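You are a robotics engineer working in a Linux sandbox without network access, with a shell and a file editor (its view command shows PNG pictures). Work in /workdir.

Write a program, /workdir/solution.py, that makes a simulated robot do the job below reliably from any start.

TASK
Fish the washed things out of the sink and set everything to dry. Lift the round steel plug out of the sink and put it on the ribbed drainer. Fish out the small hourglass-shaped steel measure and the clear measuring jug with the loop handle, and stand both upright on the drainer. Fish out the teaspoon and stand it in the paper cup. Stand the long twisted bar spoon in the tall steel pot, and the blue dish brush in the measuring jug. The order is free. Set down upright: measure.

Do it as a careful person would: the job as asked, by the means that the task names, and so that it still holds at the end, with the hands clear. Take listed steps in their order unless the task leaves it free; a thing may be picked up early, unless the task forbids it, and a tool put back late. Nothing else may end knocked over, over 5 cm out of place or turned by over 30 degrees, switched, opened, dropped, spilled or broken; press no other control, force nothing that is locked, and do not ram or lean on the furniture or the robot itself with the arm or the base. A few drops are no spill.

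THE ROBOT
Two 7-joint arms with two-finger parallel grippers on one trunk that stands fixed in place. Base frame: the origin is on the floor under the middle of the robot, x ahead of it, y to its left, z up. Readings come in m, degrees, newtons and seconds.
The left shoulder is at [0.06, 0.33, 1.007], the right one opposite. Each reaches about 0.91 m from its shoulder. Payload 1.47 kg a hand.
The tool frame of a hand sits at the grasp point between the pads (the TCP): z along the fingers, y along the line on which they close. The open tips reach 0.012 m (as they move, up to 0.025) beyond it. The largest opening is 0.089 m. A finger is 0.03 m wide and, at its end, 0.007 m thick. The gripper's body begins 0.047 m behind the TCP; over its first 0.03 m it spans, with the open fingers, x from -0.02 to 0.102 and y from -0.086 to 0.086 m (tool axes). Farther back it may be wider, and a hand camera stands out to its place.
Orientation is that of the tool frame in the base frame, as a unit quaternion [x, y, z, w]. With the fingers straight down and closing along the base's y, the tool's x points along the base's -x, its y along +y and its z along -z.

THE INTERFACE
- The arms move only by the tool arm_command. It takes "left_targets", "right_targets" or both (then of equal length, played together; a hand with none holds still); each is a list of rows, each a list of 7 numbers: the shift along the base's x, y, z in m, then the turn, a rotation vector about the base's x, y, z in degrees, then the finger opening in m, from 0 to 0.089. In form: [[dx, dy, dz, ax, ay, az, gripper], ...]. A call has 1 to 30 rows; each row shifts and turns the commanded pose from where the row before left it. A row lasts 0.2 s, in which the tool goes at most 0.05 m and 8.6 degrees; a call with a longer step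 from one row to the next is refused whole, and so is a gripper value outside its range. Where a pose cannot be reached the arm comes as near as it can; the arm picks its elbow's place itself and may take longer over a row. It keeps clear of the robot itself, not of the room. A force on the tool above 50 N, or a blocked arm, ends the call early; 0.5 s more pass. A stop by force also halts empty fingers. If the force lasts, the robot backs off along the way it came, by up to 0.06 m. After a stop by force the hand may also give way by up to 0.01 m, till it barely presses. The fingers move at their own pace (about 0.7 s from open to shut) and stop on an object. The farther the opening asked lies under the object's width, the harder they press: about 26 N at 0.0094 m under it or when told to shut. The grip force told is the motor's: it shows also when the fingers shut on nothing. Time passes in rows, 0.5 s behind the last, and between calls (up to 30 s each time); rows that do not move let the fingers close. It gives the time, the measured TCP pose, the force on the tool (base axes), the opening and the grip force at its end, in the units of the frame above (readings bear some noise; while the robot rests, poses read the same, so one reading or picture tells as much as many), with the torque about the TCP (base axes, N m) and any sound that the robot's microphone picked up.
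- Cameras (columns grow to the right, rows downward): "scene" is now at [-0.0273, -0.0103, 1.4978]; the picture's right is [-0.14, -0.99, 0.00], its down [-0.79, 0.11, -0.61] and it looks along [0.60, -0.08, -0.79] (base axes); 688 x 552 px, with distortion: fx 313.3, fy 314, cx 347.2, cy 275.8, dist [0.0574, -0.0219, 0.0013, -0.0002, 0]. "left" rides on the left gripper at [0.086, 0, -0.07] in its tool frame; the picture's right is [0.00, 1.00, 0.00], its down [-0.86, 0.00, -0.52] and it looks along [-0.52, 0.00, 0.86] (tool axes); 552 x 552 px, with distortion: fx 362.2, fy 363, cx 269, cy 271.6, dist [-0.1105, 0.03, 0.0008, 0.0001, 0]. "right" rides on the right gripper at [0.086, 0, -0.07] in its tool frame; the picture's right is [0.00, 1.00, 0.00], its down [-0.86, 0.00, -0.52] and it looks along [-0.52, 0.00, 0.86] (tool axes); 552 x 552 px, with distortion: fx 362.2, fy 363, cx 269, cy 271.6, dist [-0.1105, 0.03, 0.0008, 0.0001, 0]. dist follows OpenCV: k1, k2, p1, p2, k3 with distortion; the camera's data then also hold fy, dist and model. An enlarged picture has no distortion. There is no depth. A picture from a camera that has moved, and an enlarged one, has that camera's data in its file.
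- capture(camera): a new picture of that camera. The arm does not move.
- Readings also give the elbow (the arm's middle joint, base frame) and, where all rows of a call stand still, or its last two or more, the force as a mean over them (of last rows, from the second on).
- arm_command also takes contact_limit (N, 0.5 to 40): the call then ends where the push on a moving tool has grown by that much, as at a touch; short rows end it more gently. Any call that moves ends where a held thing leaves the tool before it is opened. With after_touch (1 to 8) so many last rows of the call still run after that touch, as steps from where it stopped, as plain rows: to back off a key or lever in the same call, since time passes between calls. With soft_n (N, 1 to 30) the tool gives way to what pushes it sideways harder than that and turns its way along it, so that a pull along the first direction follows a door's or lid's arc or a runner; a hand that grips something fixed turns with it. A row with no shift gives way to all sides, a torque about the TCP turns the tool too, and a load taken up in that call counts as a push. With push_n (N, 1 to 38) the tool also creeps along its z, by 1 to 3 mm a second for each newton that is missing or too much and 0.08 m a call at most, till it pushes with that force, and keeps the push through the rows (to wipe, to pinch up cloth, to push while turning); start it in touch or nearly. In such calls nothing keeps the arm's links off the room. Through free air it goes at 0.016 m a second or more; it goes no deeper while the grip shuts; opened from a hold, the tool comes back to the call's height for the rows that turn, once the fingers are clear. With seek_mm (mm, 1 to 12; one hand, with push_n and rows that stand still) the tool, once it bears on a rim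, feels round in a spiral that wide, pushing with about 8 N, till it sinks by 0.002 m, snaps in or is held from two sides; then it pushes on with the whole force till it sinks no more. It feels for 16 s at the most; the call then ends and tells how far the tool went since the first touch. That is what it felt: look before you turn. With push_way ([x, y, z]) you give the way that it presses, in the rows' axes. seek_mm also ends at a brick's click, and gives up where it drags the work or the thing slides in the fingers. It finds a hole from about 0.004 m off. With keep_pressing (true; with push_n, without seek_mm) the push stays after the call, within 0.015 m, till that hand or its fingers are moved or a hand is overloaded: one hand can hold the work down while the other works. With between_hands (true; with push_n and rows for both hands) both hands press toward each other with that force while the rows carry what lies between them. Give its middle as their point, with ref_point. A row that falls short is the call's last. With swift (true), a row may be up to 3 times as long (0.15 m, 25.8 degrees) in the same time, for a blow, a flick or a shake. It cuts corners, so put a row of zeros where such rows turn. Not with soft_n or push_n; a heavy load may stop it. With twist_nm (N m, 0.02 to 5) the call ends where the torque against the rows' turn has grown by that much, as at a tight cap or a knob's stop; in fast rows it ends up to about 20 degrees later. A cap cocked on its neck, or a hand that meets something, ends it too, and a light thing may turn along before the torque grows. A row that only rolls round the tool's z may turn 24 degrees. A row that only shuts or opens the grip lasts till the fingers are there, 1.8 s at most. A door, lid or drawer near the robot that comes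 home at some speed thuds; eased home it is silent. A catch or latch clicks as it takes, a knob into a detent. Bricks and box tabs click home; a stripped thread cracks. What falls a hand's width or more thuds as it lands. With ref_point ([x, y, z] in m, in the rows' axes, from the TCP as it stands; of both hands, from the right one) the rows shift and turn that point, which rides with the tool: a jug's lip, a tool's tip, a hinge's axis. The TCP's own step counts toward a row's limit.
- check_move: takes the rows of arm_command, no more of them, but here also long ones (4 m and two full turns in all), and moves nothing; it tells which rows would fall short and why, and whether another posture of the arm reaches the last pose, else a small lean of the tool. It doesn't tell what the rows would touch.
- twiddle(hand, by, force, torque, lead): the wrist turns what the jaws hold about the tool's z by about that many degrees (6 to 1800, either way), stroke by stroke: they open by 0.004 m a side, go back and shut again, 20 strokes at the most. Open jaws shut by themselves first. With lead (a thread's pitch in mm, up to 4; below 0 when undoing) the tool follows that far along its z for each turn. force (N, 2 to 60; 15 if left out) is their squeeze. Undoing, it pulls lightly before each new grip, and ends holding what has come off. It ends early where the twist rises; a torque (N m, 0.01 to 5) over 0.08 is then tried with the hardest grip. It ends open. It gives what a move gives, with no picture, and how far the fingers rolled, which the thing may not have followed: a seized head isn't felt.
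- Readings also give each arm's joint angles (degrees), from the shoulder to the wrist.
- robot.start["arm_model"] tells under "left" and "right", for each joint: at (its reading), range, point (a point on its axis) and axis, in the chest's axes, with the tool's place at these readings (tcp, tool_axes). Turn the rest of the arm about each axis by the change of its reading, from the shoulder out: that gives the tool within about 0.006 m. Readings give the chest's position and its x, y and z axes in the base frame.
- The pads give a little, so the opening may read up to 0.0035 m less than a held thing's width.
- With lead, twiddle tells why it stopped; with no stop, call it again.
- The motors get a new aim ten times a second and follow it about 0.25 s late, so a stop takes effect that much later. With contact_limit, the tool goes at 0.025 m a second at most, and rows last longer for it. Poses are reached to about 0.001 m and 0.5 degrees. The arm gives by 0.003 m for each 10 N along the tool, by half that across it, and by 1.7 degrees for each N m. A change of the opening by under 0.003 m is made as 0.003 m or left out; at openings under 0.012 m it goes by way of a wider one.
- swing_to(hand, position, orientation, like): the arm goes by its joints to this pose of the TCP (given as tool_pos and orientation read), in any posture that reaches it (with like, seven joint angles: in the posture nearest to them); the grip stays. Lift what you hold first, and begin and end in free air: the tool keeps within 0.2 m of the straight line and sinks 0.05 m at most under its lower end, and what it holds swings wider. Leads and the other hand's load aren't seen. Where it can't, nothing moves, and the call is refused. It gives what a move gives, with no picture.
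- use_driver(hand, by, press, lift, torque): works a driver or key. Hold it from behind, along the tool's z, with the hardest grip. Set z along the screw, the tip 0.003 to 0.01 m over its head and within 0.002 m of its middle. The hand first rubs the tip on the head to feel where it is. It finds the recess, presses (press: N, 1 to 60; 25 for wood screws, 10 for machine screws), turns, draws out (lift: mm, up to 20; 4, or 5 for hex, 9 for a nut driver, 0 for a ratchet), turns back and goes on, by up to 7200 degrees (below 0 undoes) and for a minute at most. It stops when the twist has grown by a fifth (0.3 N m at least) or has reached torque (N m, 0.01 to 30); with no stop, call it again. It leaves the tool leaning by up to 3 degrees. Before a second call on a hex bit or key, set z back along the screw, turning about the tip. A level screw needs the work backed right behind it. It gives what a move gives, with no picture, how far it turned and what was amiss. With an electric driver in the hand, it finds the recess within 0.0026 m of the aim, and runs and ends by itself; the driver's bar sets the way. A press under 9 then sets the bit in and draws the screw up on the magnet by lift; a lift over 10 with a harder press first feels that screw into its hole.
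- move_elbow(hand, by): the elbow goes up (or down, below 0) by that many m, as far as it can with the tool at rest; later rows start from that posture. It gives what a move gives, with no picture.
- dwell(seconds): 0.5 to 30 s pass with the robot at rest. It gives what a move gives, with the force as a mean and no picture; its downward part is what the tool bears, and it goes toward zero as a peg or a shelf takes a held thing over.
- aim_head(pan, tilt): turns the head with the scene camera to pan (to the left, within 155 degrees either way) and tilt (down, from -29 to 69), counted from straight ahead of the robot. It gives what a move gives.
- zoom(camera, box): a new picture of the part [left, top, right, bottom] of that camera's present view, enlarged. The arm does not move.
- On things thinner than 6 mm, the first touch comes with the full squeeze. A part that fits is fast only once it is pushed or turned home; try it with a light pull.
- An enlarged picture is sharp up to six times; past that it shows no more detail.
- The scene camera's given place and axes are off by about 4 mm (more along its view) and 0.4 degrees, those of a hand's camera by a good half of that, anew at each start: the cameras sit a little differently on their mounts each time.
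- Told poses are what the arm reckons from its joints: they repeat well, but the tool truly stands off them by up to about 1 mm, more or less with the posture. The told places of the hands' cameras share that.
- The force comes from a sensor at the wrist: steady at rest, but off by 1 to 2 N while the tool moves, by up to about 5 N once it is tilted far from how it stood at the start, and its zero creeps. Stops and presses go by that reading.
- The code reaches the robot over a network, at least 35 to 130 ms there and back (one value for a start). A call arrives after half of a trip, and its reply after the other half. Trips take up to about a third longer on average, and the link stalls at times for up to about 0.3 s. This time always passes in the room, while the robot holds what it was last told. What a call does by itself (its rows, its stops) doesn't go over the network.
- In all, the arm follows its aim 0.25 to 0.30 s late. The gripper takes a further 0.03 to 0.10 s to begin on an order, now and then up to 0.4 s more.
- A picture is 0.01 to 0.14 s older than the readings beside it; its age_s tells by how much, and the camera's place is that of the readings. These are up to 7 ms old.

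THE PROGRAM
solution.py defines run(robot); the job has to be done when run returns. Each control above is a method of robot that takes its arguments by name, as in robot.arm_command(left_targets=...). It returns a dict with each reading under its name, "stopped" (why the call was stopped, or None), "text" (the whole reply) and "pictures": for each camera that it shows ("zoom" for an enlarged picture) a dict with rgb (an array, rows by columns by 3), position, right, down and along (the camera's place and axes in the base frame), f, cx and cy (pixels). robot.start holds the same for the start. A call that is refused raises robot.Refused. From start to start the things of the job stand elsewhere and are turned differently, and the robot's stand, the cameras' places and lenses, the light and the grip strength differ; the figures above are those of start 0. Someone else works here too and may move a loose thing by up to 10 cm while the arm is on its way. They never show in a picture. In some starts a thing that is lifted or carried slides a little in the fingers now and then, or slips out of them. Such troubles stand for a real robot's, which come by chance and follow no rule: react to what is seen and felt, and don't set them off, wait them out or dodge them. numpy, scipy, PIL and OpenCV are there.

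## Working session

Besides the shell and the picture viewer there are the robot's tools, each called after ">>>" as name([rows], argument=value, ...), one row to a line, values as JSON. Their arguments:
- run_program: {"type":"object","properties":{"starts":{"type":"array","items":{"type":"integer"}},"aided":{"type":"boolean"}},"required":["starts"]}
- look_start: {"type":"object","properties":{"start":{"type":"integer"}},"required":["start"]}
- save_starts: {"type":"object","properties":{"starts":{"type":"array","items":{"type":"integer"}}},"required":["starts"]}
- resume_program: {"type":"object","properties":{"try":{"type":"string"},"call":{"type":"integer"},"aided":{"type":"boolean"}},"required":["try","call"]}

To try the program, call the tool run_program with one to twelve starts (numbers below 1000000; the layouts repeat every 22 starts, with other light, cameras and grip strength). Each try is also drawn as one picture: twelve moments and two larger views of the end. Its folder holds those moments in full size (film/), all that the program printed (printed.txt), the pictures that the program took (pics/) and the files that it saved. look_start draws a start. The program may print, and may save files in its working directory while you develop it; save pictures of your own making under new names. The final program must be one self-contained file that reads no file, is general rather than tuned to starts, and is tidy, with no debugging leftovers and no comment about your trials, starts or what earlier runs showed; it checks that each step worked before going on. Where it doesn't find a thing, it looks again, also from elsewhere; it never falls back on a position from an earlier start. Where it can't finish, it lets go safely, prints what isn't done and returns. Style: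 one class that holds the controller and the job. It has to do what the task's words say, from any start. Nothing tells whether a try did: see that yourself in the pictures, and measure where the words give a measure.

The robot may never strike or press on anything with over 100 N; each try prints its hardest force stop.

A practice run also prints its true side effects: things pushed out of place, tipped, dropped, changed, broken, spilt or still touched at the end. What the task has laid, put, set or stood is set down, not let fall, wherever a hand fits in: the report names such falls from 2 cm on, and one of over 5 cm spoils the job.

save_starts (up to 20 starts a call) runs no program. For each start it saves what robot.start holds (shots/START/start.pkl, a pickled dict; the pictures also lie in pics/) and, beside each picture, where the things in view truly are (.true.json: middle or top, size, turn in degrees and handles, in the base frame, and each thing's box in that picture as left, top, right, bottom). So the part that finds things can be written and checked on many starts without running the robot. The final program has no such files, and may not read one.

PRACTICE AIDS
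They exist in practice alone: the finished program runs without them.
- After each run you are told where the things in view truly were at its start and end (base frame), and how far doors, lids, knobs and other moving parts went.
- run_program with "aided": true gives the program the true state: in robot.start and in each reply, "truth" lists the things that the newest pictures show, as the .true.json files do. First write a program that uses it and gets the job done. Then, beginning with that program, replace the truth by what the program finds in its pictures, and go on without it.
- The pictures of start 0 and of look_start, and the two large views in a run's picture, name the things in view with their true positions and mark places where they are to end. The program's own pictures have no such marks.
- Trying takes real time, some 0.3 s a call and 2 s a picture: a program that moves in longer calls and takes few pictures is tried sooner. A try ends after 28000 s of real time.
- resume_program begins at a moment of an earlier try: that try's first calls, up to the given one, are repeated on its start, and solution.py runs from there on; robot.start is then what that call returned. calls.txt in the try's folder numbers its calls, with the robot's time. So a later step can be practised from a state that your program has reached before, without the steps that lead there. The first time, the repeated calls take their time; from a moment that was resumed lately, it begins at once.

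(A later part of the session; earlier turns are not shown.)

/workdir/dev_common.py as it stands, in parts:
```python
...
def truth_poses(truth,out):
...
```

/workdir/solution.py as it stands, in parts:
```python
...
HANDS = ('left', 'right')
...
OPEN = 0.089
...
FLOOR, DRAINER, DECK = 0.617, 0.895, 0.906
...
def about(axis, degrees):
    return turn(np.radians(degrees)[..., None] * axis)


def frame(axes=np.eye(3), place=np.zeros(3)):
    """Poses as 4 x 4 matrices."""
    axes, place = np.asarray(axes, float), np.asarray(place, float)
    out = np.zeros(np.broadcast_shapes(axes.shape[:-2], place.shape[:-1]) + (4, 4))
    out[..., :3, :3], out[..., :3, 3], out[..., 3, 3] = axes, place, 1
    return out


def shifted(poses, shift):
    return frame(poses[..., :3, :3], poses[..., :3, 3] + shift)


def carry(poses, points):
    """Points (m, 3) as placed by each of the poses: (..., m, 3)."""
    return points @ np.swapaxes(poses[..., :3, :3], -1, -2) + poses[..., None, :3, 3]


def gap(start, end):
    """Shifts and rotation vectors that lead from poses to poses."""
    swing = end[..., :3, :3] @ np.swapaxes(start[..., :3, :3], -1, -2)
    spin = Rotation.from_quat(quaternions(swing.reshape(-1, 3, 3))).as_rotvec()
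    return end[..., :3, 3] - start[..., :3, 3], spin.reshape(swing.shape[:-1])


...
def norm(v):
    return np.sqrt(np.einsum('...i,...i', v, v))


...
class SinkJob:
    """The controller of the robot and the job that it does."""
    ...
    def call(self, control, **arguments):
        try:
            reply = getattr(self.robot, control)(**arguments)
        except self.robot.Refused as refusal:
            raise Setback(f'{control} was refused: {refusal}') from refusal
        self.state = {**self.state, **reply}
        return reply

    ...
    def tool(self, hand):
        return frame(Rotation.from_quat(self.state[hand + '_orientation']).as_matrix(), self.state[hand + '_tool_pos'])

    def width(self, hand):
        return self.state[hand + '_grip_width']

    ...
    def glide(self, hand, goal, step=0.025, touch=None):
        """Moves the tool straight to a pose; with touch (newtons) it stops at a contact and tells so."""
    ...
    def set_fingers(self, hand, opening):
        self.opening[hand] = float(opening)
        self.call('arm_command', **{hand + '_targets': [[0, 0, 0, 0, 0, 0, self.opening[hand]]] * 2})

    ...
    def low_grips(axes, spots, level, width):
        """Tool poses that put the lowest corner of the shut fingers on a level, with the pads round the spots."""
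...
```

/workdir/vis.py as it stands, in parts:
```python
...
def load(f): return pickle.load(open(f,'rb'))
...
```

```bash
cd /workdir; cat src/e_motion.py src/f_look.py
```

```text
class Setback(Exception):
    """A step did not go as planned."""


class SinkJob:
    """The controller of the robot and the job that it does."""

    def __init__(self, robot):
        self.robot = robot
        self.state = robot.start
        self.random = np.random.default_rng(1)
        self.arms = {hand: self.arm_model(hand) for hand in HANDS}
        self.opening = {hand: OPEN for hand in HANDS}
        self.load = {hand: None for hand in HANDS}
        self.sink = None
        self.things = {}
        self.done = set()

    # ---------------------------------------------------------------- readings

    def call(self, control, **arguments):
        try:
            reply = getattr(self.robot, control)(**arguments)
        except self.robot.Refused as refusal:
            raise Setback(f'{control} was refused: {refusal}') from refusal
        self.state = {**self.state, **reply}
        return reply

    def joints(self, hand):
        return np.radians(self.state[hand + '_joint angles'])

    def tool(self, hand):
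        return frame(Rotation.from_quat(self.state[hand + '_orientation']).as_matrix(), self.state[hand + '_tool_pos'])

    def width(self, hand):
        return self.state[hand + '_grip_width']

    # -------------------------------------------------------------- kinematics

    def arm_model(self, hand):
        """Joint axes, tool pose and covering balls of an arm with all joints at zero."""
        told = self.state['arm_model'][hand]
        chest = frame(np.transpose(self.state['chest axes']), self.state['chest position'])
        arm = {'point': carry(chest, np.array(told['point'])), 'axis': unit(np.array(told['axis']) @ chest[:3, :3].T)}
        links = self.link_poses(arm, -np.radians([told['at']]))[0]
        axes = Rotation.from_matrix(np.transpose(told['tool_axes'])).as_matrix()
        arm = {'point': carry(links, arm['point'])[range(7), range(7)],
               'axis': np.einsum('jab,jb->ja', links[:, :3, :3], arm['axis']),
               'tool': links[6] @ chest @ frame(axes, told['tcp']), 'range': np.radians(told['range']).T}
        arm['side'] = np.sign(arm['axis'][0, 2])
        arm['balls'] = arm['point'][0] + ARM_BALLS[:, 1:4] * (1, arm['side'], 1)
        return arm

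    @staticmethod
    def link_poses(arm, q):
        cross = np.cross(np.eye(3), arm['axis'][:, None])
        axes = np.eye(3) + np.sin(q)[..., None, None] * cross + (1 - np.cos(q))[..., None, None] * (cross @ cross)
        links = frame(axes, arm['point'] - np.einsum('njab,jb->nja', axes, arm['point']))
        for j in range(1, 7):
            links[:, j] = links[:, j - 1] @ links[:, j]
        return links

    def tool_at(self, hand, q):
        return self.link_poses(self.arms[hand], np.atleast_2d(q))[:, 6] @ self.arms[hand]['tool']

    def solve(self, hand, goals, q, rounds, ease=np.ones(7)):
        """Damped least-squares steps from postures q towards tool poses; gives postures and whether they do."""
        arm, scale = self.arms[hand], np.array([1, 1, 1, 0.3, 0.3, 0.3])
        low, high = arm['range']
        for step in range(rounds + 1):
            links = self.link_poses(arm, q)
            tools = links[:, 6] @ arm['tool']
            miss = np.concatenate(gap(tools, goals), 1) * scale
            if step == rounds:
                break
            axes = np.einsum('njab,jb->nja', links[:, :, :3, :3], arm['axis'])
            points = np.einsum('njab,jb->nja', links[:, :, :3, :3], arm['point']) + links[:, :, :3, 3]
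            rates = np.concatenate([np.cross(axes, tools[:, None, :3, 3] - points), axes], 2) * scale * ease[:, None]
            normal = rates.transpose(0, 2, 1) @ rates + (2e-5 + 0.05 * norm(miss) ** 2)[:, None, None] * np.eye(6)
            change = (rates @ np.linalg.solve(normal, miss[..., None]))[..., 0] * ease
            q = q + change * np.minimum(1, 0.6 / np.maximum(np.abs(change).max(1, keepdims=True), 1e-9))
            q[:, 1::2] = np.clip(q[:, 1::2], low[1::2], high[1::2])
            q[:, ::2] = (q[:, ::2] + np.pi) % (2 * np.pi) - np.pi
        within = np.all((q > low + 0.2) & (q < high - 0.2), 1) & (q[:, 3] > 0.4)
        return q, within & (norm(miss) < 0.001)

    def postures(self, hand, goals):
        """Postures that reach the tool poses, elbow up or to a side, with the index of the pose for each."""
        arm = self.arms[hand]
        wrist = goals[:, :3, 3] - 0.247 * goals[:, :3, 2] - arm['point'][0]
        index, elbow = grid(np.flatnonzero(norm(wrist) < 0.72), (0, -0.7, 0.7))
        bearing = arm['side'] * np.arctan2(wrist[index, 1], wrist[index, 0])
        q = np.tile(np.radians([0, 15, 0, 85, 0, 60, 0.0]), (len(index), 1))
        q[:, 0], q[:, 2] = bearing - elbow, elbow
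        if not len(index):
            return q, index
        q, good = self.solve(hand, goals[index], q, 16, np.array([1, 1, 0.3, 1, 1, 1, 1]))
        good &= np.abs(q[:, 0]) < 1.9
        return q[good], index[good]

    @staticmethod
    def strain(q):
        """How awkward postures are: twisted, stretched or near the ends of the joints."""
        beyond = np.maximum(np.abs(np.degrees(q) - (0, 0, 0, 92, 0, 70, 0)) - (70, 70, 45, 48, 80, 60, 125), 0)
        return ((beyond / (40, 30, 60, 20, 60, 40, 30)) ** 2).sum(1) + 0.1 * q[:, 2] ** 2 + 0.05 * q[:, 4] ** 2

    # --------------------------------------------------------------- clearance

    def room_distance(self, points):
        """Distance from points to the sink unit, the wall, the taps and whatever stands beside the unit."""
        if self.sink is None:
            return np.minimum(corner(0.16 - points[..., 0], points[..., 2] - 1.06), 0.72 - points[..., 0])
        p = (points - self.sink[:3, 3]) @ self.sink[:3, :3]
        x, y, z = p[..., 0], p[..., 1], p[..., 2]
        slope = 0.02 * np.clip(z - FLOOR, 0, DECK - FLOOR)
        in_basin = np.maximum(slope - outside_box(p[..., :2] - BASIN_MIDDLE, BASIN_HALF, 0.05), 0)
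        on_drainer = np.maximum(0.006 - outside_box(p[..., :2], DRAINER_HALF, 0.02), 0)
        deck = corner(np.where(x < FRONT, FRONT - x, in_basin + on_drainer - 1e-3), z - DECK)
        deck = np.where((in_basin + on_drainer > 0) | (x < FRONT), deck, z - DECK)
        ground = np.where(x < FRONT, np.inf, z - np.where(in_basin > 0, FLOOR, DRAINER))
        beside = corner(np.maximum(0.62 - np.abs(y + 0.25), FRONT + 0.1 - x), z - 1.2)
        counter = corner(np.maximum(y + 0.81, FRONT - 0.1 - x), z - 0.94)
        return np.minimum.reduce([deck, ground, beside, counter, BACK - x, cone_distance(p, TAPS)])

    def robot_balls(self, hand, q, opening=None, load=None):
        """Balls of the arm, the gripper's body, the fingers and a load, in this order."""
        arm = self.arms[hand]
        links = self.link_poses(arm, np.atleast_2d(q))
        own = links[:, ARM_BALLS[:, 0].astype(int)]
        places = np.einsum('nmab,mb->nma', own[..., :3, :3], arm['balls']) + own[..., :3, 3]
        tools = links[:, 6] @ arm['tool']
        riding = np.vstack([BODY_BALLS, finger_balls(self.opening[hand] if opening is None else opening)])
        places, radii = [places, carry(tools, riding[:, :3])], [ARM_BALLS[:, 4], riding[:, 3]]
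        if load:
            places.append(carry(tools @ load[1], BALLS[load[0]][:, :3]))
            radii.append(BALLS[load[0]][:, 3])
        return np.concatenate(places, 1), np.concatenate(radii)

    def clearance(self, hand, q, opening=None, load=None, near=None, alone=False):
        """The least gap to anything in each posture.

        With near (a thing's name, or True) the working end, which is the load or else the
        fingers, may touch that thing and the ground. With alone, the other arm is left out.
        """
        places, radii = self.robot_balls(hand, q, opening, load)
        body, fingers = len(ARM_BALLS), len(ARM_BALLS) + len(BODY_BALLS)
        free_end = len(radii) - len(BALLS[load[0]]) if load else fingers
        raised = places.copy()
        if near:
            raised[:, fingers:, 2] += 0.03
        least = (self.room_distance(raised[:, 6:]) - radii[6:]).min(1)
        for name, pose in self.things.items():
            if not load or name != load[0]:
                reach = slice(14, free_end if name == near else None)
                local = (places[:, reach] - pose[:3, 3]) @ pose[:3, :3]
                distance = cone_distance(local, SHAPES[name])
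                if name in HOLLOWS:
                    distance = np.maximum(distance, -cone_distance(local, HOLLOWS[name]))
                least = np.minimum(least, (distance - radii[reach]).min(1))
        selves = [ball_gaps(places[:, body:], radii[body:], places[:, :16], radii[:16]) + 0.01,
                  ball_gaps(places[:, 18:body], radii[18:body], places[:, :8], radii[:8]),
                  ball_gaps(places[:, 6:], radii[6:], HEAD_BALLS[:, :3], HEAD_BALLS[:, 3])]
        other = self.other(hand)
        other_places, other_radii = self.robot_balls(other, PARKED if alone else self.joints(other),
                                                     load=self.load[other])
        selves.append(ball_gaps(places[:, 6:], radii[6:], other_places, other_radii) - 0.02)
        return np.minimum.reduce([least] + selves)

    @staticmethod
    def other(hand):
        return HANDS[1 - HANDS.index(hand)]

    def along_line(self, hand, q, goals, **how):
        """Follows straight tool paths from postures q; gives the end postures and the least gap on each."""
        start = self.tool_at(hand, q)
        shift, spin = gap(start, goals)
        steps = 1 + int(max(norm(shift).max() / 0.025, norm(spin).max() / 0.12))
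        least = np.full(len(q), np.inf)
        for t in np.arange(1, steps + 1) / steps:
            before = q
            q, good = self.solve(hand, frame(turn(spin * t) @ start[:, :3, :3], start[:, :3, 3] + shift * t), q, 3)
            good &= np.abs(q - before).max(1) < 0.35
            least = np.minimum(least, np.where(good, self.clearance(hand, q, **how), -1))
        return q, least

    # ------------------------------------------------------------------ motion

    def route(self, hand, start, goal, margin):
        """Postures that lead from start to goal with the margin kept: two random trees, then short cuts."""
        load = self.load[hand]
        ends = np.array([start, goal])
        at_ends = self.clearance(hand, ends, load=load) - 0.002
        lever = np.array([0.7, 0.7, 0.5, 0.6, 0.3, 0.35, 0.2])

        def free_part(a, b):
            q = a + (b - a) * np.linspace(0, 1, 2 + int(np.abs(b - a) @ lever / 0.025))[1:, None]
            need = np.minimum(margin, (at_ends + 0.08 * norm((q[:, None] - ends) * lever)).min(1))
            return q[np.cumprod(self.clearance(hand, q, load=load) >= need).astype(bool)], len(q)

        def free(a, b):
            part, whole = free_part(a, b)
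            return len(part) == whole

        def grow(tree, target):
            parent = np.argmin(norm((np.array([node for node, _ in tree]) - target) * lever))
            part, whole = free_part(tree[parent][0], target)
            if len(part) == whole or len(part) > 2:
                tree.append((part[-1 if len(part) == whole else -2], parent))
            return len(part) == whole

        def branch(tree):
            nodes, index = [], len(tree) - 1
            while index is not None:
                nodes.append(tree[index][0])
                index = tree[index][1]
            return nodes

        if free(start, goal):
            return [goal]
        trees = [(start, None)], [(goal, None)]
        low, high = self.arms[hand]['range']
        for count in range(400):
            target = start + (goal - start) * self.random.random() + self.random.normal(0, 0.25 + count / 600, 7)
            target[[1, 3]] -= 0.2 * self.random.random(2)
            target = np.clip(target, np.maximum(low + 0.25, (-2, -2, -2, 0.4, -3, -3, -3)), high - 0.25)
            grow(trees[count % 2], target)
            if grow(trees[1 - count % 2], trees[count % 2][-1][0]):
                break
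        else:
            return None
        path = branch(trees[0])[::-1] + branch(trees[1])[1:]
        for _ in range(3):
            path = [q for a, b in zip(path, path[1:]) for q in np.linspace(a, b, 4, endpoint=False)] + [goal]
            kept = [0]
            while kept[-1] < len(path) - 1:
                kept.append(next((j for j in range(len(path) - 1, kept[-1] + 1, -1) if free(path[kept[-1]], path[j])),
                                 kept[-1] + 1))
            path = [path[j] for j in kept]
        return path[1:]

    def swing(self, hand, goal):
        """Takes the arm through free air to a posture, in legs short enough to be run as planned."""
        for _ in range(4):
            path = next(filter(None, (self.route(hand, self.joints(hand), goal, margin)
                                      for margin in (0.045, 0.028, 0.015))), None)
            if path is None:
                raise Setback(f'no free way for the {hand} arm')
            try:
                while path:
                    if self.swing_leg(hand, path[0]):
                        path.pop(0)
                return
            except Setback as setback:
                if 'refused' not in str(setback):
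                    raise
        raise Setback(f'the {hand} arm will not swing there')

    def swing_leg(self, hand, goal):
        """Swings as far towards a posture as the tool's way stays nearly straight; tells if it is there."""
        start = self.joints(hand)
        for share in (1, 1 / 2, 1 / 3, 1 / 5, 1 / 8):
            q = np.linspace(start, start + share * (goal - start), 12)
            tools = self.tool_at(hand, q)
            way = tools[:, :3, 3]
            if (norm(way - np.linspace(way[0], way[-1], 12)).max() < 0.08
                    and way[:, 2].min() > min(way[0, 2], way[-1, 2]) - 0.025):
                break
        reply = self.call('swing_to', hand=hand, position=way[-1].tolist(), like=np.degrees(q[-1]).tolist(),
                          orientation=Rotation.from_matrix(tools[-1, :3, :3]).as_quat().tolist())
        if reply['stopped']:
            raise Setback(f"the {hand} arm stopped: {reply['stopped']}")
        return share == 1

    def glide(self, hand, goal, step=0.025, touch=None):
        """Moves the tool straight to a pose; with touch (newtons) it stops at a contact and tells so."""
        shift, spin = gap(self.tool(hand), goal)
        count = 1 + int(max(norm(shift) / step, norm(spin) / 0.08))
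        row = [*map(float, shift / count), *map(float, np.degrees(spin) / count), self.opening[hand]]
        for first in range(0, count, 30):
            rows = {hand + '_targets': [row] * min(30, count - first)}
            reply = self.call('arm_command', **rows, **({'contact_limit': touch} if touch else {}))
            if reply['stopped']:
                if touch and 'contact' in reply['stopped']:
                    return True
                raise Setback(f"the {hand} arm stopped: {reply['stopped']}")
        return False

    def set_fingers(self, hand, opening):
        self.opening[hand] = float(opening)
        self.call('arm_command', **{hand + '_targets': [[0, 0, 0, 0, 0, 0, self.opening[hand]]] * 2})

    def park(self, hand):
        if norm(self.tool(hand)[:3, 3] - self.tool_at(hand, PARKED)[0, :3, 3]) > 0.02:
            self.swing(hand, PARKED)

    # ----------------------------------------------------------------- looking

    def blocked(self, eye, points, balls):
        """Whether the balls hide each of the points from an eye."""
        places, radii = balls
        rays = points - eye
        along = np.clip((rays @ (places - eye).T) / (rays * rays).sum(1)[:, None], 0, 1)
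        return (norm(eye + along[..., None] * rays[:, None] - places) < radii).any(1)

    def vantage(self, target, distance, way, hands=HANDS, unlike=()):
        """Takes a free hand to where its camera sees the target from about that distance and way."""
        lean, bearing, roll, share = grid((0, 14, 28), range(0, 360, 60), range(0, 360, 45), (1, 0.8))
        keep = (lean > 0) | (bearing == 0)
        lean, bearing, roll, share = lean[keep], bearing[keep], roll[keep], share[keep]
        base = Rotation.align_vectors([-unit(np.array(way, float))], [Z])[0].as_matrix()
        sight = base @ about(Z, bearing) @ about(Y, lean) @ about(Z, roll - bearing)
        eyes = target - (distance * share)[:, None] * sight[:, :, 2]
        axes = sight @ about(X, np.array(-7.0)) @ CAMERA_AXES.T
        goals = frame(axes, eyes - axes @ CAMERA_PLACE)
        rays = eyes[:, None] + (target - eyes)[:, None] * np.linspace(0, 0.85, 12)[:, None]
        price = (lean / 20) ** 2 + 4 * (1 - share) + 150 * np.maximum(0.03 - self.room_distance(rays)[:, :9].min(1), 0)
        for name, pose in self.things.items():
            if norm((pose[:3, 3] - target)[:2]) > 0.03:
                price += 3 * (cone_distance((rays - pose[:3, 3]) @ pose[:3, :3], SHAPES[name]).min(1) < 0.02)
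        for eye in unlike:
            price += 4 * np.maximum(1 - norm(unit(eyes - target) - unit(eye - target)) / 0.35, 0)
        options = []
        for hand in hands:
            q, index = self.postures(hand, goals)
            if self.load[hand] or not len(q):
                continue
            other = self.other(hand)
            room = self.clearance(hand, q, OPEN, alone=not self.load[other])
            cost = price[index] + self.strain(q) + 0.25 * norm(q - self.joints(hand)) + 40 * np.maximum(0.06 - room, 0)
            if self.load[other]:
                places, radii = self.robot_balls(other, self.joints(other))
                count = len(ARM_BALLS) + len(BODY_BALLS)
                cost += 5 * self.blocked(target, eyes[index], (places[0, :count], radii[:count] + 0.01))
            options += [(cost[i], hand, q[i]) for i in np.argsort(cost + 100 * (room < 0.03))[:3] if room[i] >= 0.03]
        for _, hand, q in sorted(options, key=lambda option: option[0]):
            try:
                if not self.load[self.other(hand)]:
                    self.park(self.other(hand))
                if self.opening[hand] < OPEN:
                    self.set_fingers(hand, OPEN)
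                self.swing(hand, q)
                return hand
            except Setback as setback:
                print('looking from elsewhere:', setback)
        return None
```

```bash
cd /workdir; cat src/h_plan.py src/j_job.py; cat dev_common.py e5.py off_plan.py
```

```text
    # ---------------------------------------------------------------- planning

    def ground(self, place):
        """Height of the surface under a place."""
        local = (place - self.sink[:3, 3]) @ self.sink[:3, :3]
        return FLOOR if outside_box(local[:2] - BASIN_MIDDLE, BASIN_HALF, 0.05) < 0.01 else DRAINER

    @staticmethod
    def low_grips(axes, spots, level, width):
        """Tool poses that put the lowest corner of the shut fingers on a level, with the pads round the spots."""
        reach = finger_reach(width)
        corners = np.array([(x, y, reach - 0.002) for x in (-0.013, 0.013) for y in np.array([-1, 1]) * (width / 2 + 0.005)])
        side = -0.011 * np.clip(axes[:, 2, 0] / 0.25, -1, 1)
        places = spots - axes[:, :, 0] * side[:, None] - axes[:, :, 2] * (reach - 0.004)
        places[:, 2] = level + 0.002 - (corners @ axes[:, 2].T).min(0)
        return frame(axes, places)

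    def grips(self, name, pose, any_way=False):
        """Tool poses that grip a thing, and what speaks against each."""
        down, place = np.diag([1.0, -1, -1]), pose[:3, 3]
        if name in HOLDER:
            along = (-0.035, -0.015, 0.005) if any_way and name == 'teaspoon' else HANDLES[name]
            rolls = (0, -12, 12, -24, 24, -34, 34) if any_way else (0, -10, 10)
            tilts = (-30, -15, 0, 15, 30) if any_way else (0, 15, 30, 42)
            x, tilt, roll, flip = grid(along, tilts, rolls, (0, 180))
            heading = about(Z, np.degrees(np.arctan2(pose[1, 0], pose[0, 0])))
            axes = heading @ about(X, roll) @ about(Y, -tilt) @ down @ about(Z, flip)
            spots = carry(pose, np.stack([x, 0 * x, 0 * x + SHAPES[name][0][0][2]], 1))
            level = self.ground(place) + (0.002 if name == 'brush' else 0)
            price = (roll / 12) ** 2 + (np.abs(tilt) / 45 if any_way else ((tilt - 30) / 40) ** 2)
            return self.low_grips(axes, spots, level, GRIP_WIDTH[name]), price + 20 * np.abs(x - along[0])
        if name == 'jug':
            round_rim, tilt, flip = grid([a * s for a in (45, 65, 90, 110, 130) for s in (-1, 1)],
                                         (0, -20, 20, -35, 35), (0, 180))
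            at_rim = pose @ frame(about(Z, round_rim)) @ frame(about(Z, np.array(-90.0)), (0.056, 0, 0.145))
            grips = at_rim @ frame(about(X, np.array(-3.6)) @ about(Y, tilt) @ down @ about(Z, flip)) @ frame(place=(0, 0, 0.002))
            return grips, (tilt / 35) ** 2 + 0.3 * ((np.abs(round_rim) - 80) / 45) ** 2
        heading, tilt = grid(range(0, 360, 30), (0, -15, 15, -30, 30, -42, 42))
        axes = about(Z, heading) @ about(Y, tilt) @ down
        if name == 'plug':
            return self.low_grips(axes, np.tile(place, (len(axes), 1)), place[2] + 0.012, 0.018), (tilt / 25) ** 2
        return frame(axes, place + 0.088 * Z - 0.002 * axes[:, :, 2]), (tilt / 35) ** 2

    @staticmethod
    def tightness(room):
        return 1.5 * (np.maximum(0.03 - room, 0) / 0.02) ** 2 + np.where(room < 0.005, np.inf, 0)

    def picks(self, name, hands, any_way=False):
        """Ways to take a thing, best first: cost, hand, posture before the approach, and the grip."""
        pose, opening = self.things[name], APPROACH_OPENING[name]
        grips, price = self.grips(name, pose, any_way)
        options = []
        for hand in hands:
            q, index = self.postures(hand, grips)
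            if not len(q):
                continue
            room = self.clearance(hand, q, opening, near=name, alone=True)
            cost = price[index] + self.strain(q)
            best = [i for i in np.argsort(cost + self.tightness(room))[:60] if room[i] >= 0.005]
            if not best:
                continue
            q, index, room, cost = q[best], index[best], room[best], cost[best]
            there = grips[index]
            before, on_way = self.along_line(hand, q, shifted(there, -0.09 * there[:, :3, 2]), opening=opening,
                                             near=name, alone=True)
            _, on_lift = self.along_line(hand, q, shifted(there, 0.05 * Z), opening=GRIP_WIDTH[name], near=name, alone=True)
            waiting = self.clearance(hand, before, opening, alone=True)
            cost += self.tightness(np.minimum.reduce([room, on_way, on_lift, waiting])) + 0.5 * self.strain(before)
            for i in np.argsort(cost):
                if np.isfinite(cost[i]) and index[i] not in index[cost < cost[i]]:
                    options.append((cost[i], hand, before[i], np.linalg.inv(pose) @ there[i]))
        return sorted(options, key=lambda option: option[0])

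    def resting_places(self, name, hand, attitude):
        """Poses for a thing on free parts of the drainer, keeping its attitude, and what speaks against each."""
        x, y, heading = grid(np.arange(-0.2, 0.21, 0.025), np.arange(-0.175, 0.18, 0.025), range(0, 360, 30))
        poses = self.sink @ frame(about(Z, heading), np.stack([x, y, 0 * x + DRAINER], 1)) @ attitude
        balls = BALLS[name]
        places = carry(poses, balls[:, :3])
        inside = (-outside_box(((places - self.sink[:3, 3]) @ self.sink[:3, :3])[..., :2], DRAINER_HALF, 0.02)
                  - balls[:, 3]).min(1)
        price = np.where(inside < 0.025, np.inf, 20 * np.maximum(0.05 - inside, 0))
        for other, pose in self.things.items():
            if other != name and pose[2, 3] > DRAINER - 0.05:
                theirs = carry(pose, BALLS[other][:, :3])
                apart = ball_gaps(places[..., :2], balls[:, 3], theirs[:, :2], BALLS[other][:, 3])
                pending = other not in self.done and (other in HOLDER or other in HOLLOWS)
                price += np.where(apart < 0.025, np.inf, (np.maximum((0.13 if pending else 0.09) - apart, 0) / 0.06) ** 2)
        reach = norm(poses[:, :2, 3] - self.arms[hand]['point'][0, :2])
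        price += (np.maximum(reach - 0.58, 0) / 0.1) ** 2
        best = np.argsort(price + 0.3 * self.random.random(len(price)))[:260]
        best = best[np.isfinite(price[best])]
        return poses[best], price[best]

    def leaning_places(self, name):
        """Poses for a long thing in its holder, foot to one side and shaft near the rim on the other."""
        holder = HOLDER[name]
        (_, _, bottom), _, narrow, _ = HOLLOWS[holder][0]
        (_, _, top), wide = SHAPES[holder][0][1], SHAPES[holder][0][3] - 0.003
        balls = BALLS[name]
        bearing, spin, play = grid(range(0, 360, 30), range(0, 360, 45), (0.007, 0.014))
        lean = np.full(len(spin), 20.0)
        for _ in range(4):
            axes = about(Y, 90 + lean) @ about(X, spin)
            places = balls[:, :3] @ axes.transpose(0, 2, 1)
            rise = bottom - (places[..., 2] - balls[:, 3]).min(1)
            height = places[..., 2] + rise[:, None]
            foot, at_rim = height < 0.05, np.exp(-((height - top) / 0.02) ** 2)
            middle = (places[..., 1] * foot).sum(1) / foot.sum(1)
            radius = narrow + (wide - narrow) * height / top - play[:, None] - balls[:, 3]
            chord = np.sqrt(np.maximum(radius ** 2 - (places[..., 1] - middle[:, None]) ** 2, 0))
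            shift = np.where(foot, -chord - places[..., 0], -1).max(1)
            spare = ((chord - places[..., 0] - shift[:, None]) * at_rim).sum(1) / at_rim.sum(1)
            lean = lean + np.degrees(spare / top) * 0.8
        poses = frame(about(Z, bearing), self.things[holder][:3, 3]) @ frame(axes, np.stack([shift, -middle, rise], 1))
        return poses, 60 * (play - 0.007)

    def puts(self, name, hand, grip, aside=False):
        """Ways to put a gripped thing where it belongs (or aside on the drainer), best first.

        Each gives its cost, the posture above the place, and the thing's pose there and at the place.
        """
        load, width = (name, np.linalg.inv(grip)), GRIP_WIDTH[name]
        if name in HOLDER and not aside:
            (poses, price), near = self.leaning_places(name), HOLDER[name]
            holder = self.things[near][:3, 3]
            lowest = carry(poses, BALLS[name][np.argmax(BALLS[name][:, 0]), None, :3])[:, 0]
            rise = (holder - lowest) * (0.7, 0.7, 0) + (SHAPES[near][0][1][2] + 0.03) * Z
        else:
            pose = self.things[name]
            attitude = frame(pose[:3, :3], (0, 0, pose[2, 3] - self.ground(pose[:3, 3]))) if aside else frame()
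            (poses, price), near = self.resting_places(name, hand, attitude), True
            rise = np.tile(0.06 * Z, (len(poses), 1))
        if not len(poses):
            return []
        tools = poses @ grip
        q, index = self.postures(hand, tools)
        if not len(q):
            return []
        room = self.clearance(hand, q, width + 0.012, load, near, alone=True)
        cost = price[index] + self.strain(q)
        best = [i for i in np.argsort(cost + self.tightness(room))[:40] if room[i] >= 0.005]
        if not best:
            return []
        q, index, room, cost = q[best], index[best], room[best], cost[best]
        there = tools[index]
        above, on_way = self.along_line(hand, q, shifted(there, rise[index]), opening=width, load=load, near=near, alone=True)
        _, leaving = self.along_line(hand, q, self.way_out(name, there), opening=width + 0.016, near=name, alone=True)
        waiting = self.clearance(hand, above, width, load, alone=True)
        cost += self.tightness(np.minimum.reduce([room, on_way, leaving, waiting + 0.005])) + 0.5 * self.strain(above)
        return [(cost[i], above[i], shifted(poses[index[i]], rise[index[i]]), poses[index[i]])
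                for i in np.argsort(cost) if np.isfinite(cost[i])]

    @staticmethod
    def way_out(name, tools):
        return shifted(tools, -0.07 * tools[..., :3, 2] + (0.015 if name in HOLDER else 0) * Z)

    def plan(self, name):
        """The best way to take a thing so that it can be put in its place, or else laid ready on the drainer.

        Gives the hand, the posture before the approach, the grip, and whether it is only laid aside.
        """
        best = (np.inf,)
        for aside in (False, True) if name in HOLDER else (False,):
            extra = 6 * aside
            for hand in HANDS:
                tried = []
                for cost, _, before, grip in self.picks(name, [hand], aside):
                    if cost + extra >= best[0] or len(tried) == 6:
                        break
                    if all(norm(gap(grip, other)[1]) > 0.3 for other in tried):
                        tried.append(grip)
                        puts = self.puts(name, hand, grip, aside)
                        if puts and cost + extra + puts[0][0] < best[0]:
                            best = (cost + extra + puts[0][0], hand, before, grip, aside)
        if len(best) == 1:
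            raise Setback(f'no way to move the {name} as things stand')
        self.dbg = best[0]
        return best[1:]

    # ---------------------------------------------------------------- handling

    def feel_down(self, hand, goal, beyond):
        """Goes to just over a pose, then down till it touches, at most so far beyond; tells if it touched."""
        if self.glide(hand, shifted(goal, 0.006 * Z), step=0.005, touch=5):
            return True
        return self.glide(hand, shifted(goal, -beyond * Z), step=0.001, touch=3)

    def ease_off(self, hand, free):
        """Rises till the tool bears no more than it did in free air."""
        pressed = self.state[hand + '_ft_force'][2] - free
        self.glide(hand, shifted(self.tool(hand), (0.0007 + 0.0003 * max(pressed, 0)) * Z))

    def take(self, name, hand, before, grip):
        if self.opening[hand] != APPROACH_OPENING[name]:
            self.set_fingers(hand, APPROACH_OPENING[name])
        self.swing(hand, before)
        goal = self.things[name] @ grip
        free = self.state[hand + '_ft_force'][2]
        self.glide(hand, shifted(goal, -0.035 * goal[:3, 2]), step=0.015)
        if name in ('teaspoon', 'bar spoon'):
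            t = self.feel_down(hand, goal, 0.004)
            print(name, 'touch', t, (self.tool(hand) - goal)[:3, 3], self.state[hand + '_ft_force'], self.state['stopped'])
            self.ease_off(hand, free)
            print('  eased', (self.tool(hand) - goal)[:3, 3], self.state[hand + '_ft_force'])
        else:
            self.glide(hand, goal, step=0.005, touch=5)
        self.set_fingers(hand, 0)
        print(name, 'width', self.width(hand), self.state[hand + '_grasp_force'], self.state[hand + '_ft_force'], self.state[hand + '_moment'], 'free', free)
        self.load[hand] = name, np.linalg.inv(self.tool(hand)) @ self.things[name]
        self.glide(hand, shifted(self.tool(hand), 0.05 * Z), step=0.01)
        self.call('dwell', seconds=0.5)
        print('  lifted', self.width(hand), self.state[hand + '_ft_force'], self.state[hand + '_moment'])

    def put(self, name, hand, aside):
        grip = np.linalg.inv(self.load[hand][1])
        options = self.puts(name, hand, grip, aside)
        if not options:
            raise Setback(f'no place for the {name}')
        _, above, hover, pose = options[0]
        self.swing(hand, above)
        self.dev('above', name, hand)
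        free = self.state[hand + '_ft_force'][2]
        goal = pose @ grip
        self.glide(hand, shifted(goal, 0.2 * (hover - pose)[:3, 3]), step=0.01)
        t = self.feel_down(hand, goal, 0.006)
        print(name, 'put touch', t, (self.tool(hand) - goal)[:3, 3], self.state[hand + '_ft_force'], self.state['stopped'])
        if t:
            self.ease_off(hand, free)
        self.dev('down', name, hand)
        self.things[name] = self.tool(hand) @ self.load[hand][1]
        self.load[hand] = None
        self.set_fingers(hand, min(OPEN, GRIP_WIDTH[name] + 0.018))
        self.glide(hand, self.way_out(name, self.tool(hand)), step=0.01)
        self.dev('out', name, hand)

import pickle, time
NAMES={'plug':'plug','spirit measure':'measure','measuring jug':'jug','paper cup':'cup','steel pot':'pot','teaspoon':'teaspoon','bar spoon':'bar spoon','dish brush':'brush'}
def truth_poses(truth,out):
    for t in truth or []:
        if t['name']=='steel sink drainer': out['sink']=frame(np.eye(3),[t['top'][0],t['top'][1],0])
        if t['name']=='paper cup' and 'top' in t and 'cup' not in out: out['cup']=frame(np.eye(3),[*t['top'][:2],DRAINER])
        if t['name']=='spoon pot' and 'pot' not in out: out['pot']=frame(np.eye(3),[*t['top'][:2],DRAINER])
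        if t['name'] in NAMES and 'centre' in t:
            n=NAMES[t['name']]; R=about(Z,np.array(t['yaw'])); p=np.array([*t['centre'][:2],t['foot_top_z'][0]])
            if n=='jug': p=p-0.015*R[:,0]
            if n=='brush' and abs(p[2]-DRAINER)<0.005: p[2]=DRAINER
            out[n]=frame(R,p); out['raw '+n]=t
    return out
def run(robot):
    np.set_printoptions(precision=4,suppress=True,linewidth=160)
    j=SinkJob(robot); T=truth_poses(robot.start['truth'],{})
    for h in HANDS: j.park(h)
    r=j.call('capture',camera='scene'); truth_poses(r['truth'],T)
    j.sink=T['sink']; j.things={n:T[n] for n in SHAPES if n in T}
    def dev(tag,name,hand):
        P=j.tool(hand)@j.load[hand][1] if j.load[hand] else j.things[name]
        pic=j.call('capture',camera='scene'); N=truth_poses(pic['truth'],{}); pic=pic['pictures']['scene']
        c=P[:3,3]; v=c-pic['position']; u=pic['cx']+pic['f']*(v@pic['right'])/(v@pic['along']); w=pic['cy']+pic['f']*(v@pic['down'])/(v@pic['along'])
        try: truth_poses(j.call('zoom',camera='scene',box=[int(max(0,u-70)),int(max(0,w-60)),int(min(687,u+70)),int(min(551,w+60))])['truth'],N)
        except Setback as e: print(e)
        t=N.get('raw '+name); print('   ',tag,name,'expect',P[:3,3],P[:3,0],'true',t and (t['centre'],t['yaw'],t['tilt'],t['foot_top_z'],t.get('handles')))
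    j.dev=dev
    for name in ORDER:
        for k in range(2):
            try:
                hand,before,grip,aside=j.plan(name); print('==',name,hand,aside,j.state['time_s'])
                j.park(j.other(hand)); j.take(name,hand,before,grip); j.put(name,hand,aside)
                if not aside: j.done.add(name); break
            except Setback as e:
                print('SETBACK',name,e); return
    for h in HANDS: j.park(h)
import sys,json,pickle,time,glob
exec(''.join(open(f).read() for f in sorted(glob.glob('src/[a-h]_*.py')))+open('dev_common.py').read())
np.set_printoptions(precision=3,suppress=True,linewidth=160)
class Fake:
    class Refused(Exception): pass
    def __init__(s,st): s.start=st
def truth(s):
    T={}
    for k in (s,s+22):
        for c in ('scene','left','right'):
            try: truth_poses(json.load(open(f'shots/{k}/pics/000_{c}.true.json'))['things'],T)
            except FileNotFoundError: pass
    if 'sink' not in T: T['sink']=frame(np.eye(3),{8:(0.631,0.32,0),14:(0.631,0.32,0)}[s])
    return T
if __name__=='__main__':
  for s in map(int,sys.argv[1:]):
    j=SinkJob(Fake(pickle.load(open(f'shots/{s}/start.pkl','rb')))); T=truth(s)
    j.sink=T['sink']; j.things={n:T[n] for n in SHAPES if n in T}
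    for h in HANDS: j.state[h+'_joint angles']=np.degrees(PARKED)
    todo=list(ORDER); out=[]
    while todo and len(out)<9:
        n=todo.pop(0); t=time.time()
        try:
            h,q,g,aside=j.plan(n); p=j.puts(n,h,g,aside)[0]
        except Setback as e: out.append(f'{n}: FAIL'); continue
        W=j.things[n]@g; tilt=np.degrees(np.arccos(-W[2,2])); tilt2=np.degrees(np.arccos(-(p[3]@g)[2,2]))
        ax=g[:3,2]
        out.append(f"{n[:4]}:{h[0]}{'*' if aside else ''} {j.dbg:.1f}/{p[0]:.1f} t{tilt:.0f}>{tilt2:.0f} {time.time()-t:.0f}s")
        j.things[n]=p[3]
        if aside: todo.insert(0,n)
        else:
            j.done.add(n)
            if n in HOLDER: j.done.add(HOLDER[n])
    print(s,' | '.join(out),flush=True)
```

```bash
cd /workdir; sed -i "s/if touch and 'contact' in reply\['stopped'\]:/if touch and 'as much as was asked' in reply['stopped']:/" src/e_motion.py; cat src/[a-j]_*.py dev_common.py e5.py > solution.py
```

```text
(no output)
```

>>> run_program(starts=[2], aided=true)

```text
start 2: the program ran to its end; ended at 144 s after 89 calls; force stops 0; side effects: none; picture: runs/008_start2/film.png
truly, at the start (base frame, m): plug middle [0.538, -0.195, 0.63], turned -94.0 degrees; steel sink drainer top [0.531, 0.32, 0.895], turned -90.0 degrees; spirit measure middle [0.579, -0.107, 0.661], turned -137.0 degrees; bar spoon middle [0.31, 0.25, 0.899], turned 90.0 degrees; teaspoon middle [0.376, -0.106, 0.624], turned 106.0 degrees; paper cup top [0.544, 0.274, 0.9], turned 89.0 degrees; measuring jug middle [0.444, -0.357, 0.689], turned -49.0 degrees; dish brush middle [0.67, 0.478, 0.915], turned 129.0 degrees; jug top [0.434, -0.346, 0.621], turned -49.0 degrees; steel pot middle [0.513, 0.124, 0.96], turned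 59.0 degrees; paper cup middle [0.544, 0.274, 0.951], turned 89.0 degrees; steel sink hot tap head middle [0.796, -0.113, 1.073], turned to 0.0 degrees (shut 0.0, open 85.0)
truly, at the end (base frame, m): plug middle [0.707, 0.271, 0.908], turned -30.0 degrees; steel sink drainer top [0.531, 0.32, 0.895], turned -90.0 degrees; spirit measure middle [0.682, 0.17, 0.939], turned -180.0 degrees; bar spoon middle [0.31, 0.25, 0.899], turned 90.0 degrees; teaspoon middle [0.376, -0.105, 0.624], turned 103.0 degrees; paper cup top [0.544, 0.274, 0.9], turned 89.0 degrees; measuring jug middle [0.441, 0.453, 0.967], turned 152.0 degrees; dish brush middle [0.67, 0.478, 0.915], turned 129.0 degrees; jug top [0.454, 0.446, 0.899], turned 152.0 degrees; steel pot middle [0.513, 0.124, 0.96], turned 59.0 degrees
truly, parts that move: steel sink hot tap head turns from 0 (shut) to 85 (open) degrees: 0 at the start, 0 to 0 on the way, 0 at the end; steel sink cold tap head turns from 0 (shut) to 85 (open) degrees: 0 at the start, 0 to 0 on the way, 0 at the end
as asked; the commanded pose now lies on the row's line, as far along as the tool got
    down jug expect [0.4563 0.444  0.8964] [-0.8638  0.5038 -0.0026] true ([0.441, 0.454, 0.969], 153.0, 1, [0.895, 1.043], [[0.37, 0.491, 0.976]])
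    out jug expect [0.4563 0.444  0.8964] [-0.8638  0.5038 -0.0026] true ([0.441, 0.453, 0.967], 152.0, 0, [0.895, 1.04], [[0.37, 0.491, 0.975]])
== measure left False 49.3
measure width 0.0432 23.1 [-0.6, 0.2, 1.6] [0.06, 0.02, -0.02] free -0.2
  lifted 0.0432 [-0.2, -0.3, -0.7] [0.06, -0.01, -0.01]
    above measure expect [0.6805 0.1697 0.955 ] [-1.      0.0014 -0.0025] true ([0.68, 0.17, 0.999], 180.0, 0, [0.955, 1.043], None)
measure put touch True [ 0.0008 -0.0004  0.0001] [-0.1, -0.3, 0.6] stopped in row 11 (left hand): the force on the tool changed by as much as was asked; the commanded pose now lies on the row's line, as far along as the tool got
    down measure expect [0.6818 0.1697 0.8959] [-1.     -0.0013 -0.0025] true ([0.681, 0.17, 0.94], 180.0, 0, [0.896, 0.984], None)
    out measure expect [0.6818 0.1697 0.8959] [-1.     -0.0013 -0.0025] true ([0.682, 0.17, 0.939], -180.0, 0, [0.895, 0.983], None)
== plug left False 87.9
plug width 0.0207 23.3 [0.4, -1.4, 1.6] [0.09, -0.03, 0.0] free -0.3
  lifted 0.0207 [-0.3, -0.6, -0.6] [0.1, -0.06, 0.0]
    above plug expect [0.7057 0.2702 0.9556] [ 0.8655 -0.5009  0.0014] true ([0.706, 0.271, 0.969], -30.0, 0, [0.955, 0.983], [[0.706, 0.271, 0.978]])
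plug put touch True [ 0.0005 -0.0006  0.0001] [0.0, -0.5, 0.5] stopped in row 10 (left hand): the force on the tool changed by as much as was asked; the commanded pose now lies on the row's line, as far along as the tool got
    down plug expect [0.7063 0.2693 0.8956] [ 0.8655 -0.5009  0.0014] true ([0.707, 0.27, 0.909], -30.0, 0, [0.896, 0.923], [[0.707, 0.27, 0.918]])
    out plug expect [0.7063 0.2693 0.8956] [ 0.8655 -0.5009  0.0014] true ([0.707, 0.271, 0.908], -30.0, 0, [0.895, 0.922], [[0.707, 0.271, 0.917]])
== teaspoon right False 123.6
teaspoon touch True [ 0.0002 -0.0005  0.0003] [0.4, 0.2, 0.4] stopped in row 7 (right hand): the force on the tool changed by as much as was asked; the commanded pose now lies on the row's line, as far along as the tool got
  eased [ 0.0001 -0.0004  0.0016] [0.1, 0.2, 0.2]
teaspoon width 0.0 17.6 [0.1, -0.3, 5.0] [-0.03, 0.03, 0.04] free 0.3
SETBACK teaspoon the right arm stopped: stopped in row 3 (right hand): the held thing left the tool; the commanded pose is now the measured one
```

```bash
cd /workdir; cat runs/008_start2/printed.txt | head -20; tail -12 runs/008_start2/calls.txt; ls runs/008_start2 runs/008_start2/pics
```

```text
== jug left False 8.0
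jug width 0.0064 22.6 [-0.2, 0.1, 0.0] [0.04, -0.02, -0.01] free 0.1
  lifted 0.0064 [0.0, -0.1, -1.7] [0.06, -0.08, 0.0]
    above jug expect [0.4561 0.4456 0.9553] [-0.8674  0.4975  0.0006] true ([0.441, 0.455, 1.028], 153.0, 1, [0.955, 1.102], [[0.37, 0.491, 1.035]])
jug put touch True [ 0.0001 -0.0006  0.    ] [-0.1, -0.2, 0.1] stopped in row 9 (left hand): the force on the tool changed by as much as was asked; the commanded pose now lies on the row's line, as far along as the tool got
    down jug expect [0.4563 0.444  0.8964] [-0.8638  0.5038 -0.0026] true ([0.441, 0.454, 0.969], 153.0, 1, [0.895, 1.043], [[0.37, 0.491, 0.976]])
    out jug expect [0.4563 0.444  0.8964] [-0.8638  0.5038 -0.0026] true ([0.441, 0.453, 0.967], 152.0, 0, [0.895, 1.04], [[0.37, 0.491, 0.975]])
== measure left False 49.3
measure width 0.0432 23.1 [-0.6, 0.2, 1.6] [0.06, 0.02, -0.02] free -0.2
  lifted 0.0432 [-0.2, -0.3, -0.7] [0.06, -0.01, -0.01]
    above measure expect [0.6805 0.1697 0.955 ] [-1.      0.0014 -0.0025] true ([0.68, 0.17, 0.999], 180.0, 0, [0.955, 1.043], None)
measure put touch True [ 0.0008 -0.0004  0.0001] [-0.1, -0.3, 0.6] stopped in row 11 (left hand): the force on the tool changed by as much as was asked; the commanded pose now lies on the row's line, as far along as the tool got
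    down measure expect [0.6818 0.1697 0.8959] [-1.     -0.0013 -0.0025] true ([0.681, 0.17, 0.94], 180.0, 0, [0.896, 0.984], None)
    out measure expect [0.6818 0.1697 0.8959] [-1.     -0.0013 -0.0025] true ([0.682, 0.17, 0.939], -180.0, 0, [0.895, 0.983], None)
== plug left False 87.9
plug width 0.0207 23.3 [0.4, -1.4, 1.6] [0.09, -0.03, 0.0] free -0.3
  lifted 0.0207 [-0.3, -0.6, -0.6] [0.1, -0.06, 0.0]
    above plug expect [0.7057 0.2702 0.9556] [ 0.8655 -0.5009  0.0014] true ([0.706, 0.271, 0.969], -30.0, 0, [0.955, 0.983], [[0.706, 0.271, 0.978]])
plug put touch True [ 0.0005 -0.0006  0.0001] [0.0, -0.5, 0.5] stopped in row 10 (left hand): the force on the tool changed by as much as was asked; the commanded pose now lies on the row's line, as far along as the tool got
    down plug expect [0.7063 0.2693 0.8956] [ 0.8655 -0.5009  0.0014] true ([0.707, 0.27, 0.909], -30.0, 0, [0.896, 0.923], [[0.707, 0.27, 0.918]])
78 123.7 s zoom
79 127.3 s swing_to
80 129.9 s swing_to
81 131.7 s arm_command
82 133.3 s swing_to
83 134.9 s swing_to
84 136.3 s arm_command
85 138.3 s arm_command
86 140.3 s arm_command
87 141.1 s arm_command
88 142.7 s arm_command
89 143.6 s arm_command
runs/008_start2:
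calls.txt
film
film.png
pics
printed.txt
solution.py

runs/008_start2/pics:
000_left.json
000_left.png
000_right.json
000_right.png
000_scene.json
000_scene.png
005_scene.json
005_scene.png
023_scene.json
023_scene.png
024_zoom.json
024_zoom.png
030_scene.json
030_scene.png
031_zoom.json
031_zoom.png
034_scene.json
034_scene.png
035_zoom.json
035_zoom.png
054_scene.json
054_scene.png
055_zoom.json
055_zoom.png
061_scene.json
061_scene.png
062_zoom.json
062_zoom.png
065_scene.json
065_scene.png
066_zoom.json
066_zoom.png
083_scene.json
083_scene.png
084_zoom.json
084_zoom.png
090_scene.json
090_scene.png
091_zoom.json
091_zoom.png
094_scene.json
094_scene.png
095_zoom.json
095_zoom.png
```

View /workdir/runs/008_start2/film.png

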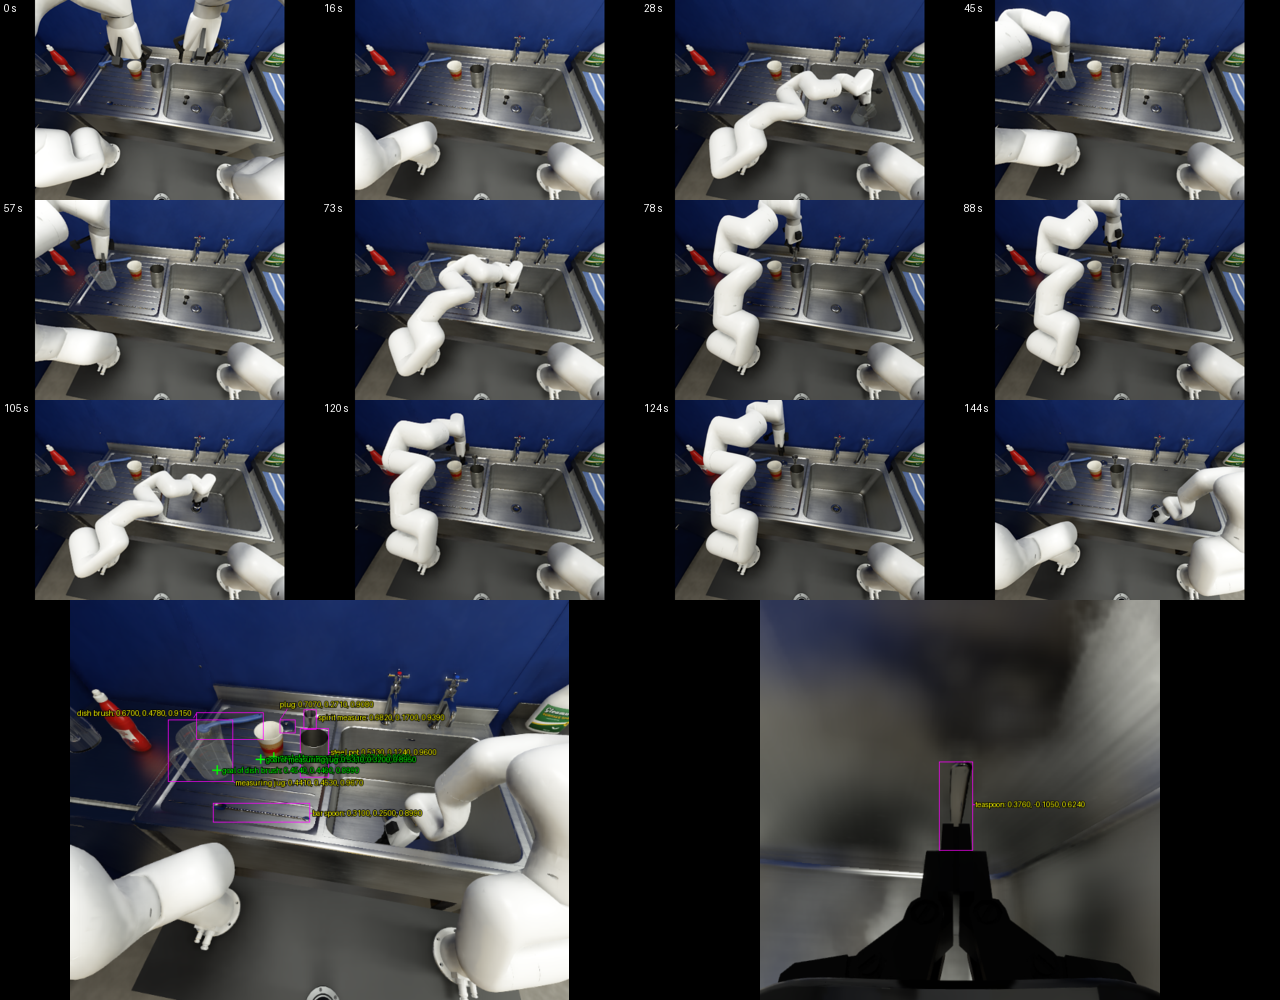

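```bash
cd /workdir; cat >> dev_common.py <<'EOF'
def resumed(robot,s):
    st=pickle.load(open(f'/workdir/shots/{s}/start.pkl','rb'))
    robot.start={**st,**robot.start}
    np.set_printoptions(precision=4,suppress=True,linewidth=160)
    j=SinkJob(robot)
    for h in HANDS: j.opening[h]=min(OPEN,round(j.width(h),3))
    return j
EOF
cat > e6.py <<'EOF'
def run(robot):
    j=resumed(robot,2); h='right'; j.opening[h]=0.032
    print(list(robot.start.keys()))
    j.sink=frame(np.eye(3),[0.531,0.32,0])
    def see():
        T=truth_poses(j.call('capture',camera=h)['truth'],{}); t=T.get('raw teaspoon'); print('   true',t and (t['centre'],t['yaw'],t['tilt'],t['foot_top_z'],t.get('handles'),t.get('size')))
        return T.get('teaspoon')
    P=see()
    down=np.diag([1.0,-1,-1])
    for x,tilt,ease in [(-0.045,30,0.0),(-0.035,30,0.001),(-0.025,30,0.001),(-0.015,30,0.001),(-0.035,15,0.0005),(-0.035,0,0.0005),(-0.035,42,0.0005)]:
        cur=j.tool(h)
        best=None
        for flip in (0,180):
            heading=about(Z,np.degrees(np.arctan2(P[1,0],P[0,0])))
            axes=(heading@about(Y,np.array(-tilt*1.0))@down@about(Z,np.array(flip*1.0)))[None]
            g=j.low_grips(axes,carry(P,np.array([[x,0,0.002]])),FLOOR,0.008)[0]
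            d=norm(gap(cur,g)[1])
            if best is None or d<best[0]: best=d,g
        g=best[1]
        j.glide(h,shifted(g,0.025*Z),step=0.015)
        free=j.state[h+'_ft_force'][2]
        t=j.glide(h,shifted(g,0.005*Z),step=0.005,touch=5) or j.glide(h,shifted(g,-0.004*Z),step=0.001,touch=3)
        print('x',x,'tilt',tilt,'ease',ease,'touch',t,(j.tool(h)-g)[:3,3],j.state[h+'_ft_force'],'free',free)
        if ease: j.glide(h,shifted(j.tool(h),ease*Z))
        print('   eased',(j.tool(h)-g)[:3,3],j.state[h+'_ft_force'])
        j.set_fingers(h,0); print('   shut',j.width(h),j.state[h+'_grasp_force'],j.state[h+'_ft_force'],(j.tool(h)-g)[:3,3])
        low=j.tool(h)
        try:
            j.glide(h,shifted(low,0.02*Z),step=0.005); print('   lifted',j.width(h),j.state[h+'_ft_force']); see()
            j.glide(h,shifted(low,0.001*Z),step=0.003,touch=4)
        except Setback as e: print('   ',e)
        j.set_fingers(h,0.032); j.glide(h,shifted(low,0.025*Z),step=0.01)
        P2=see(); P=P if P2 is None else P2
EOF
cat src/[a-j]_*.py dev_common.py e6.py > solution.py
```

```text
(no output)
```

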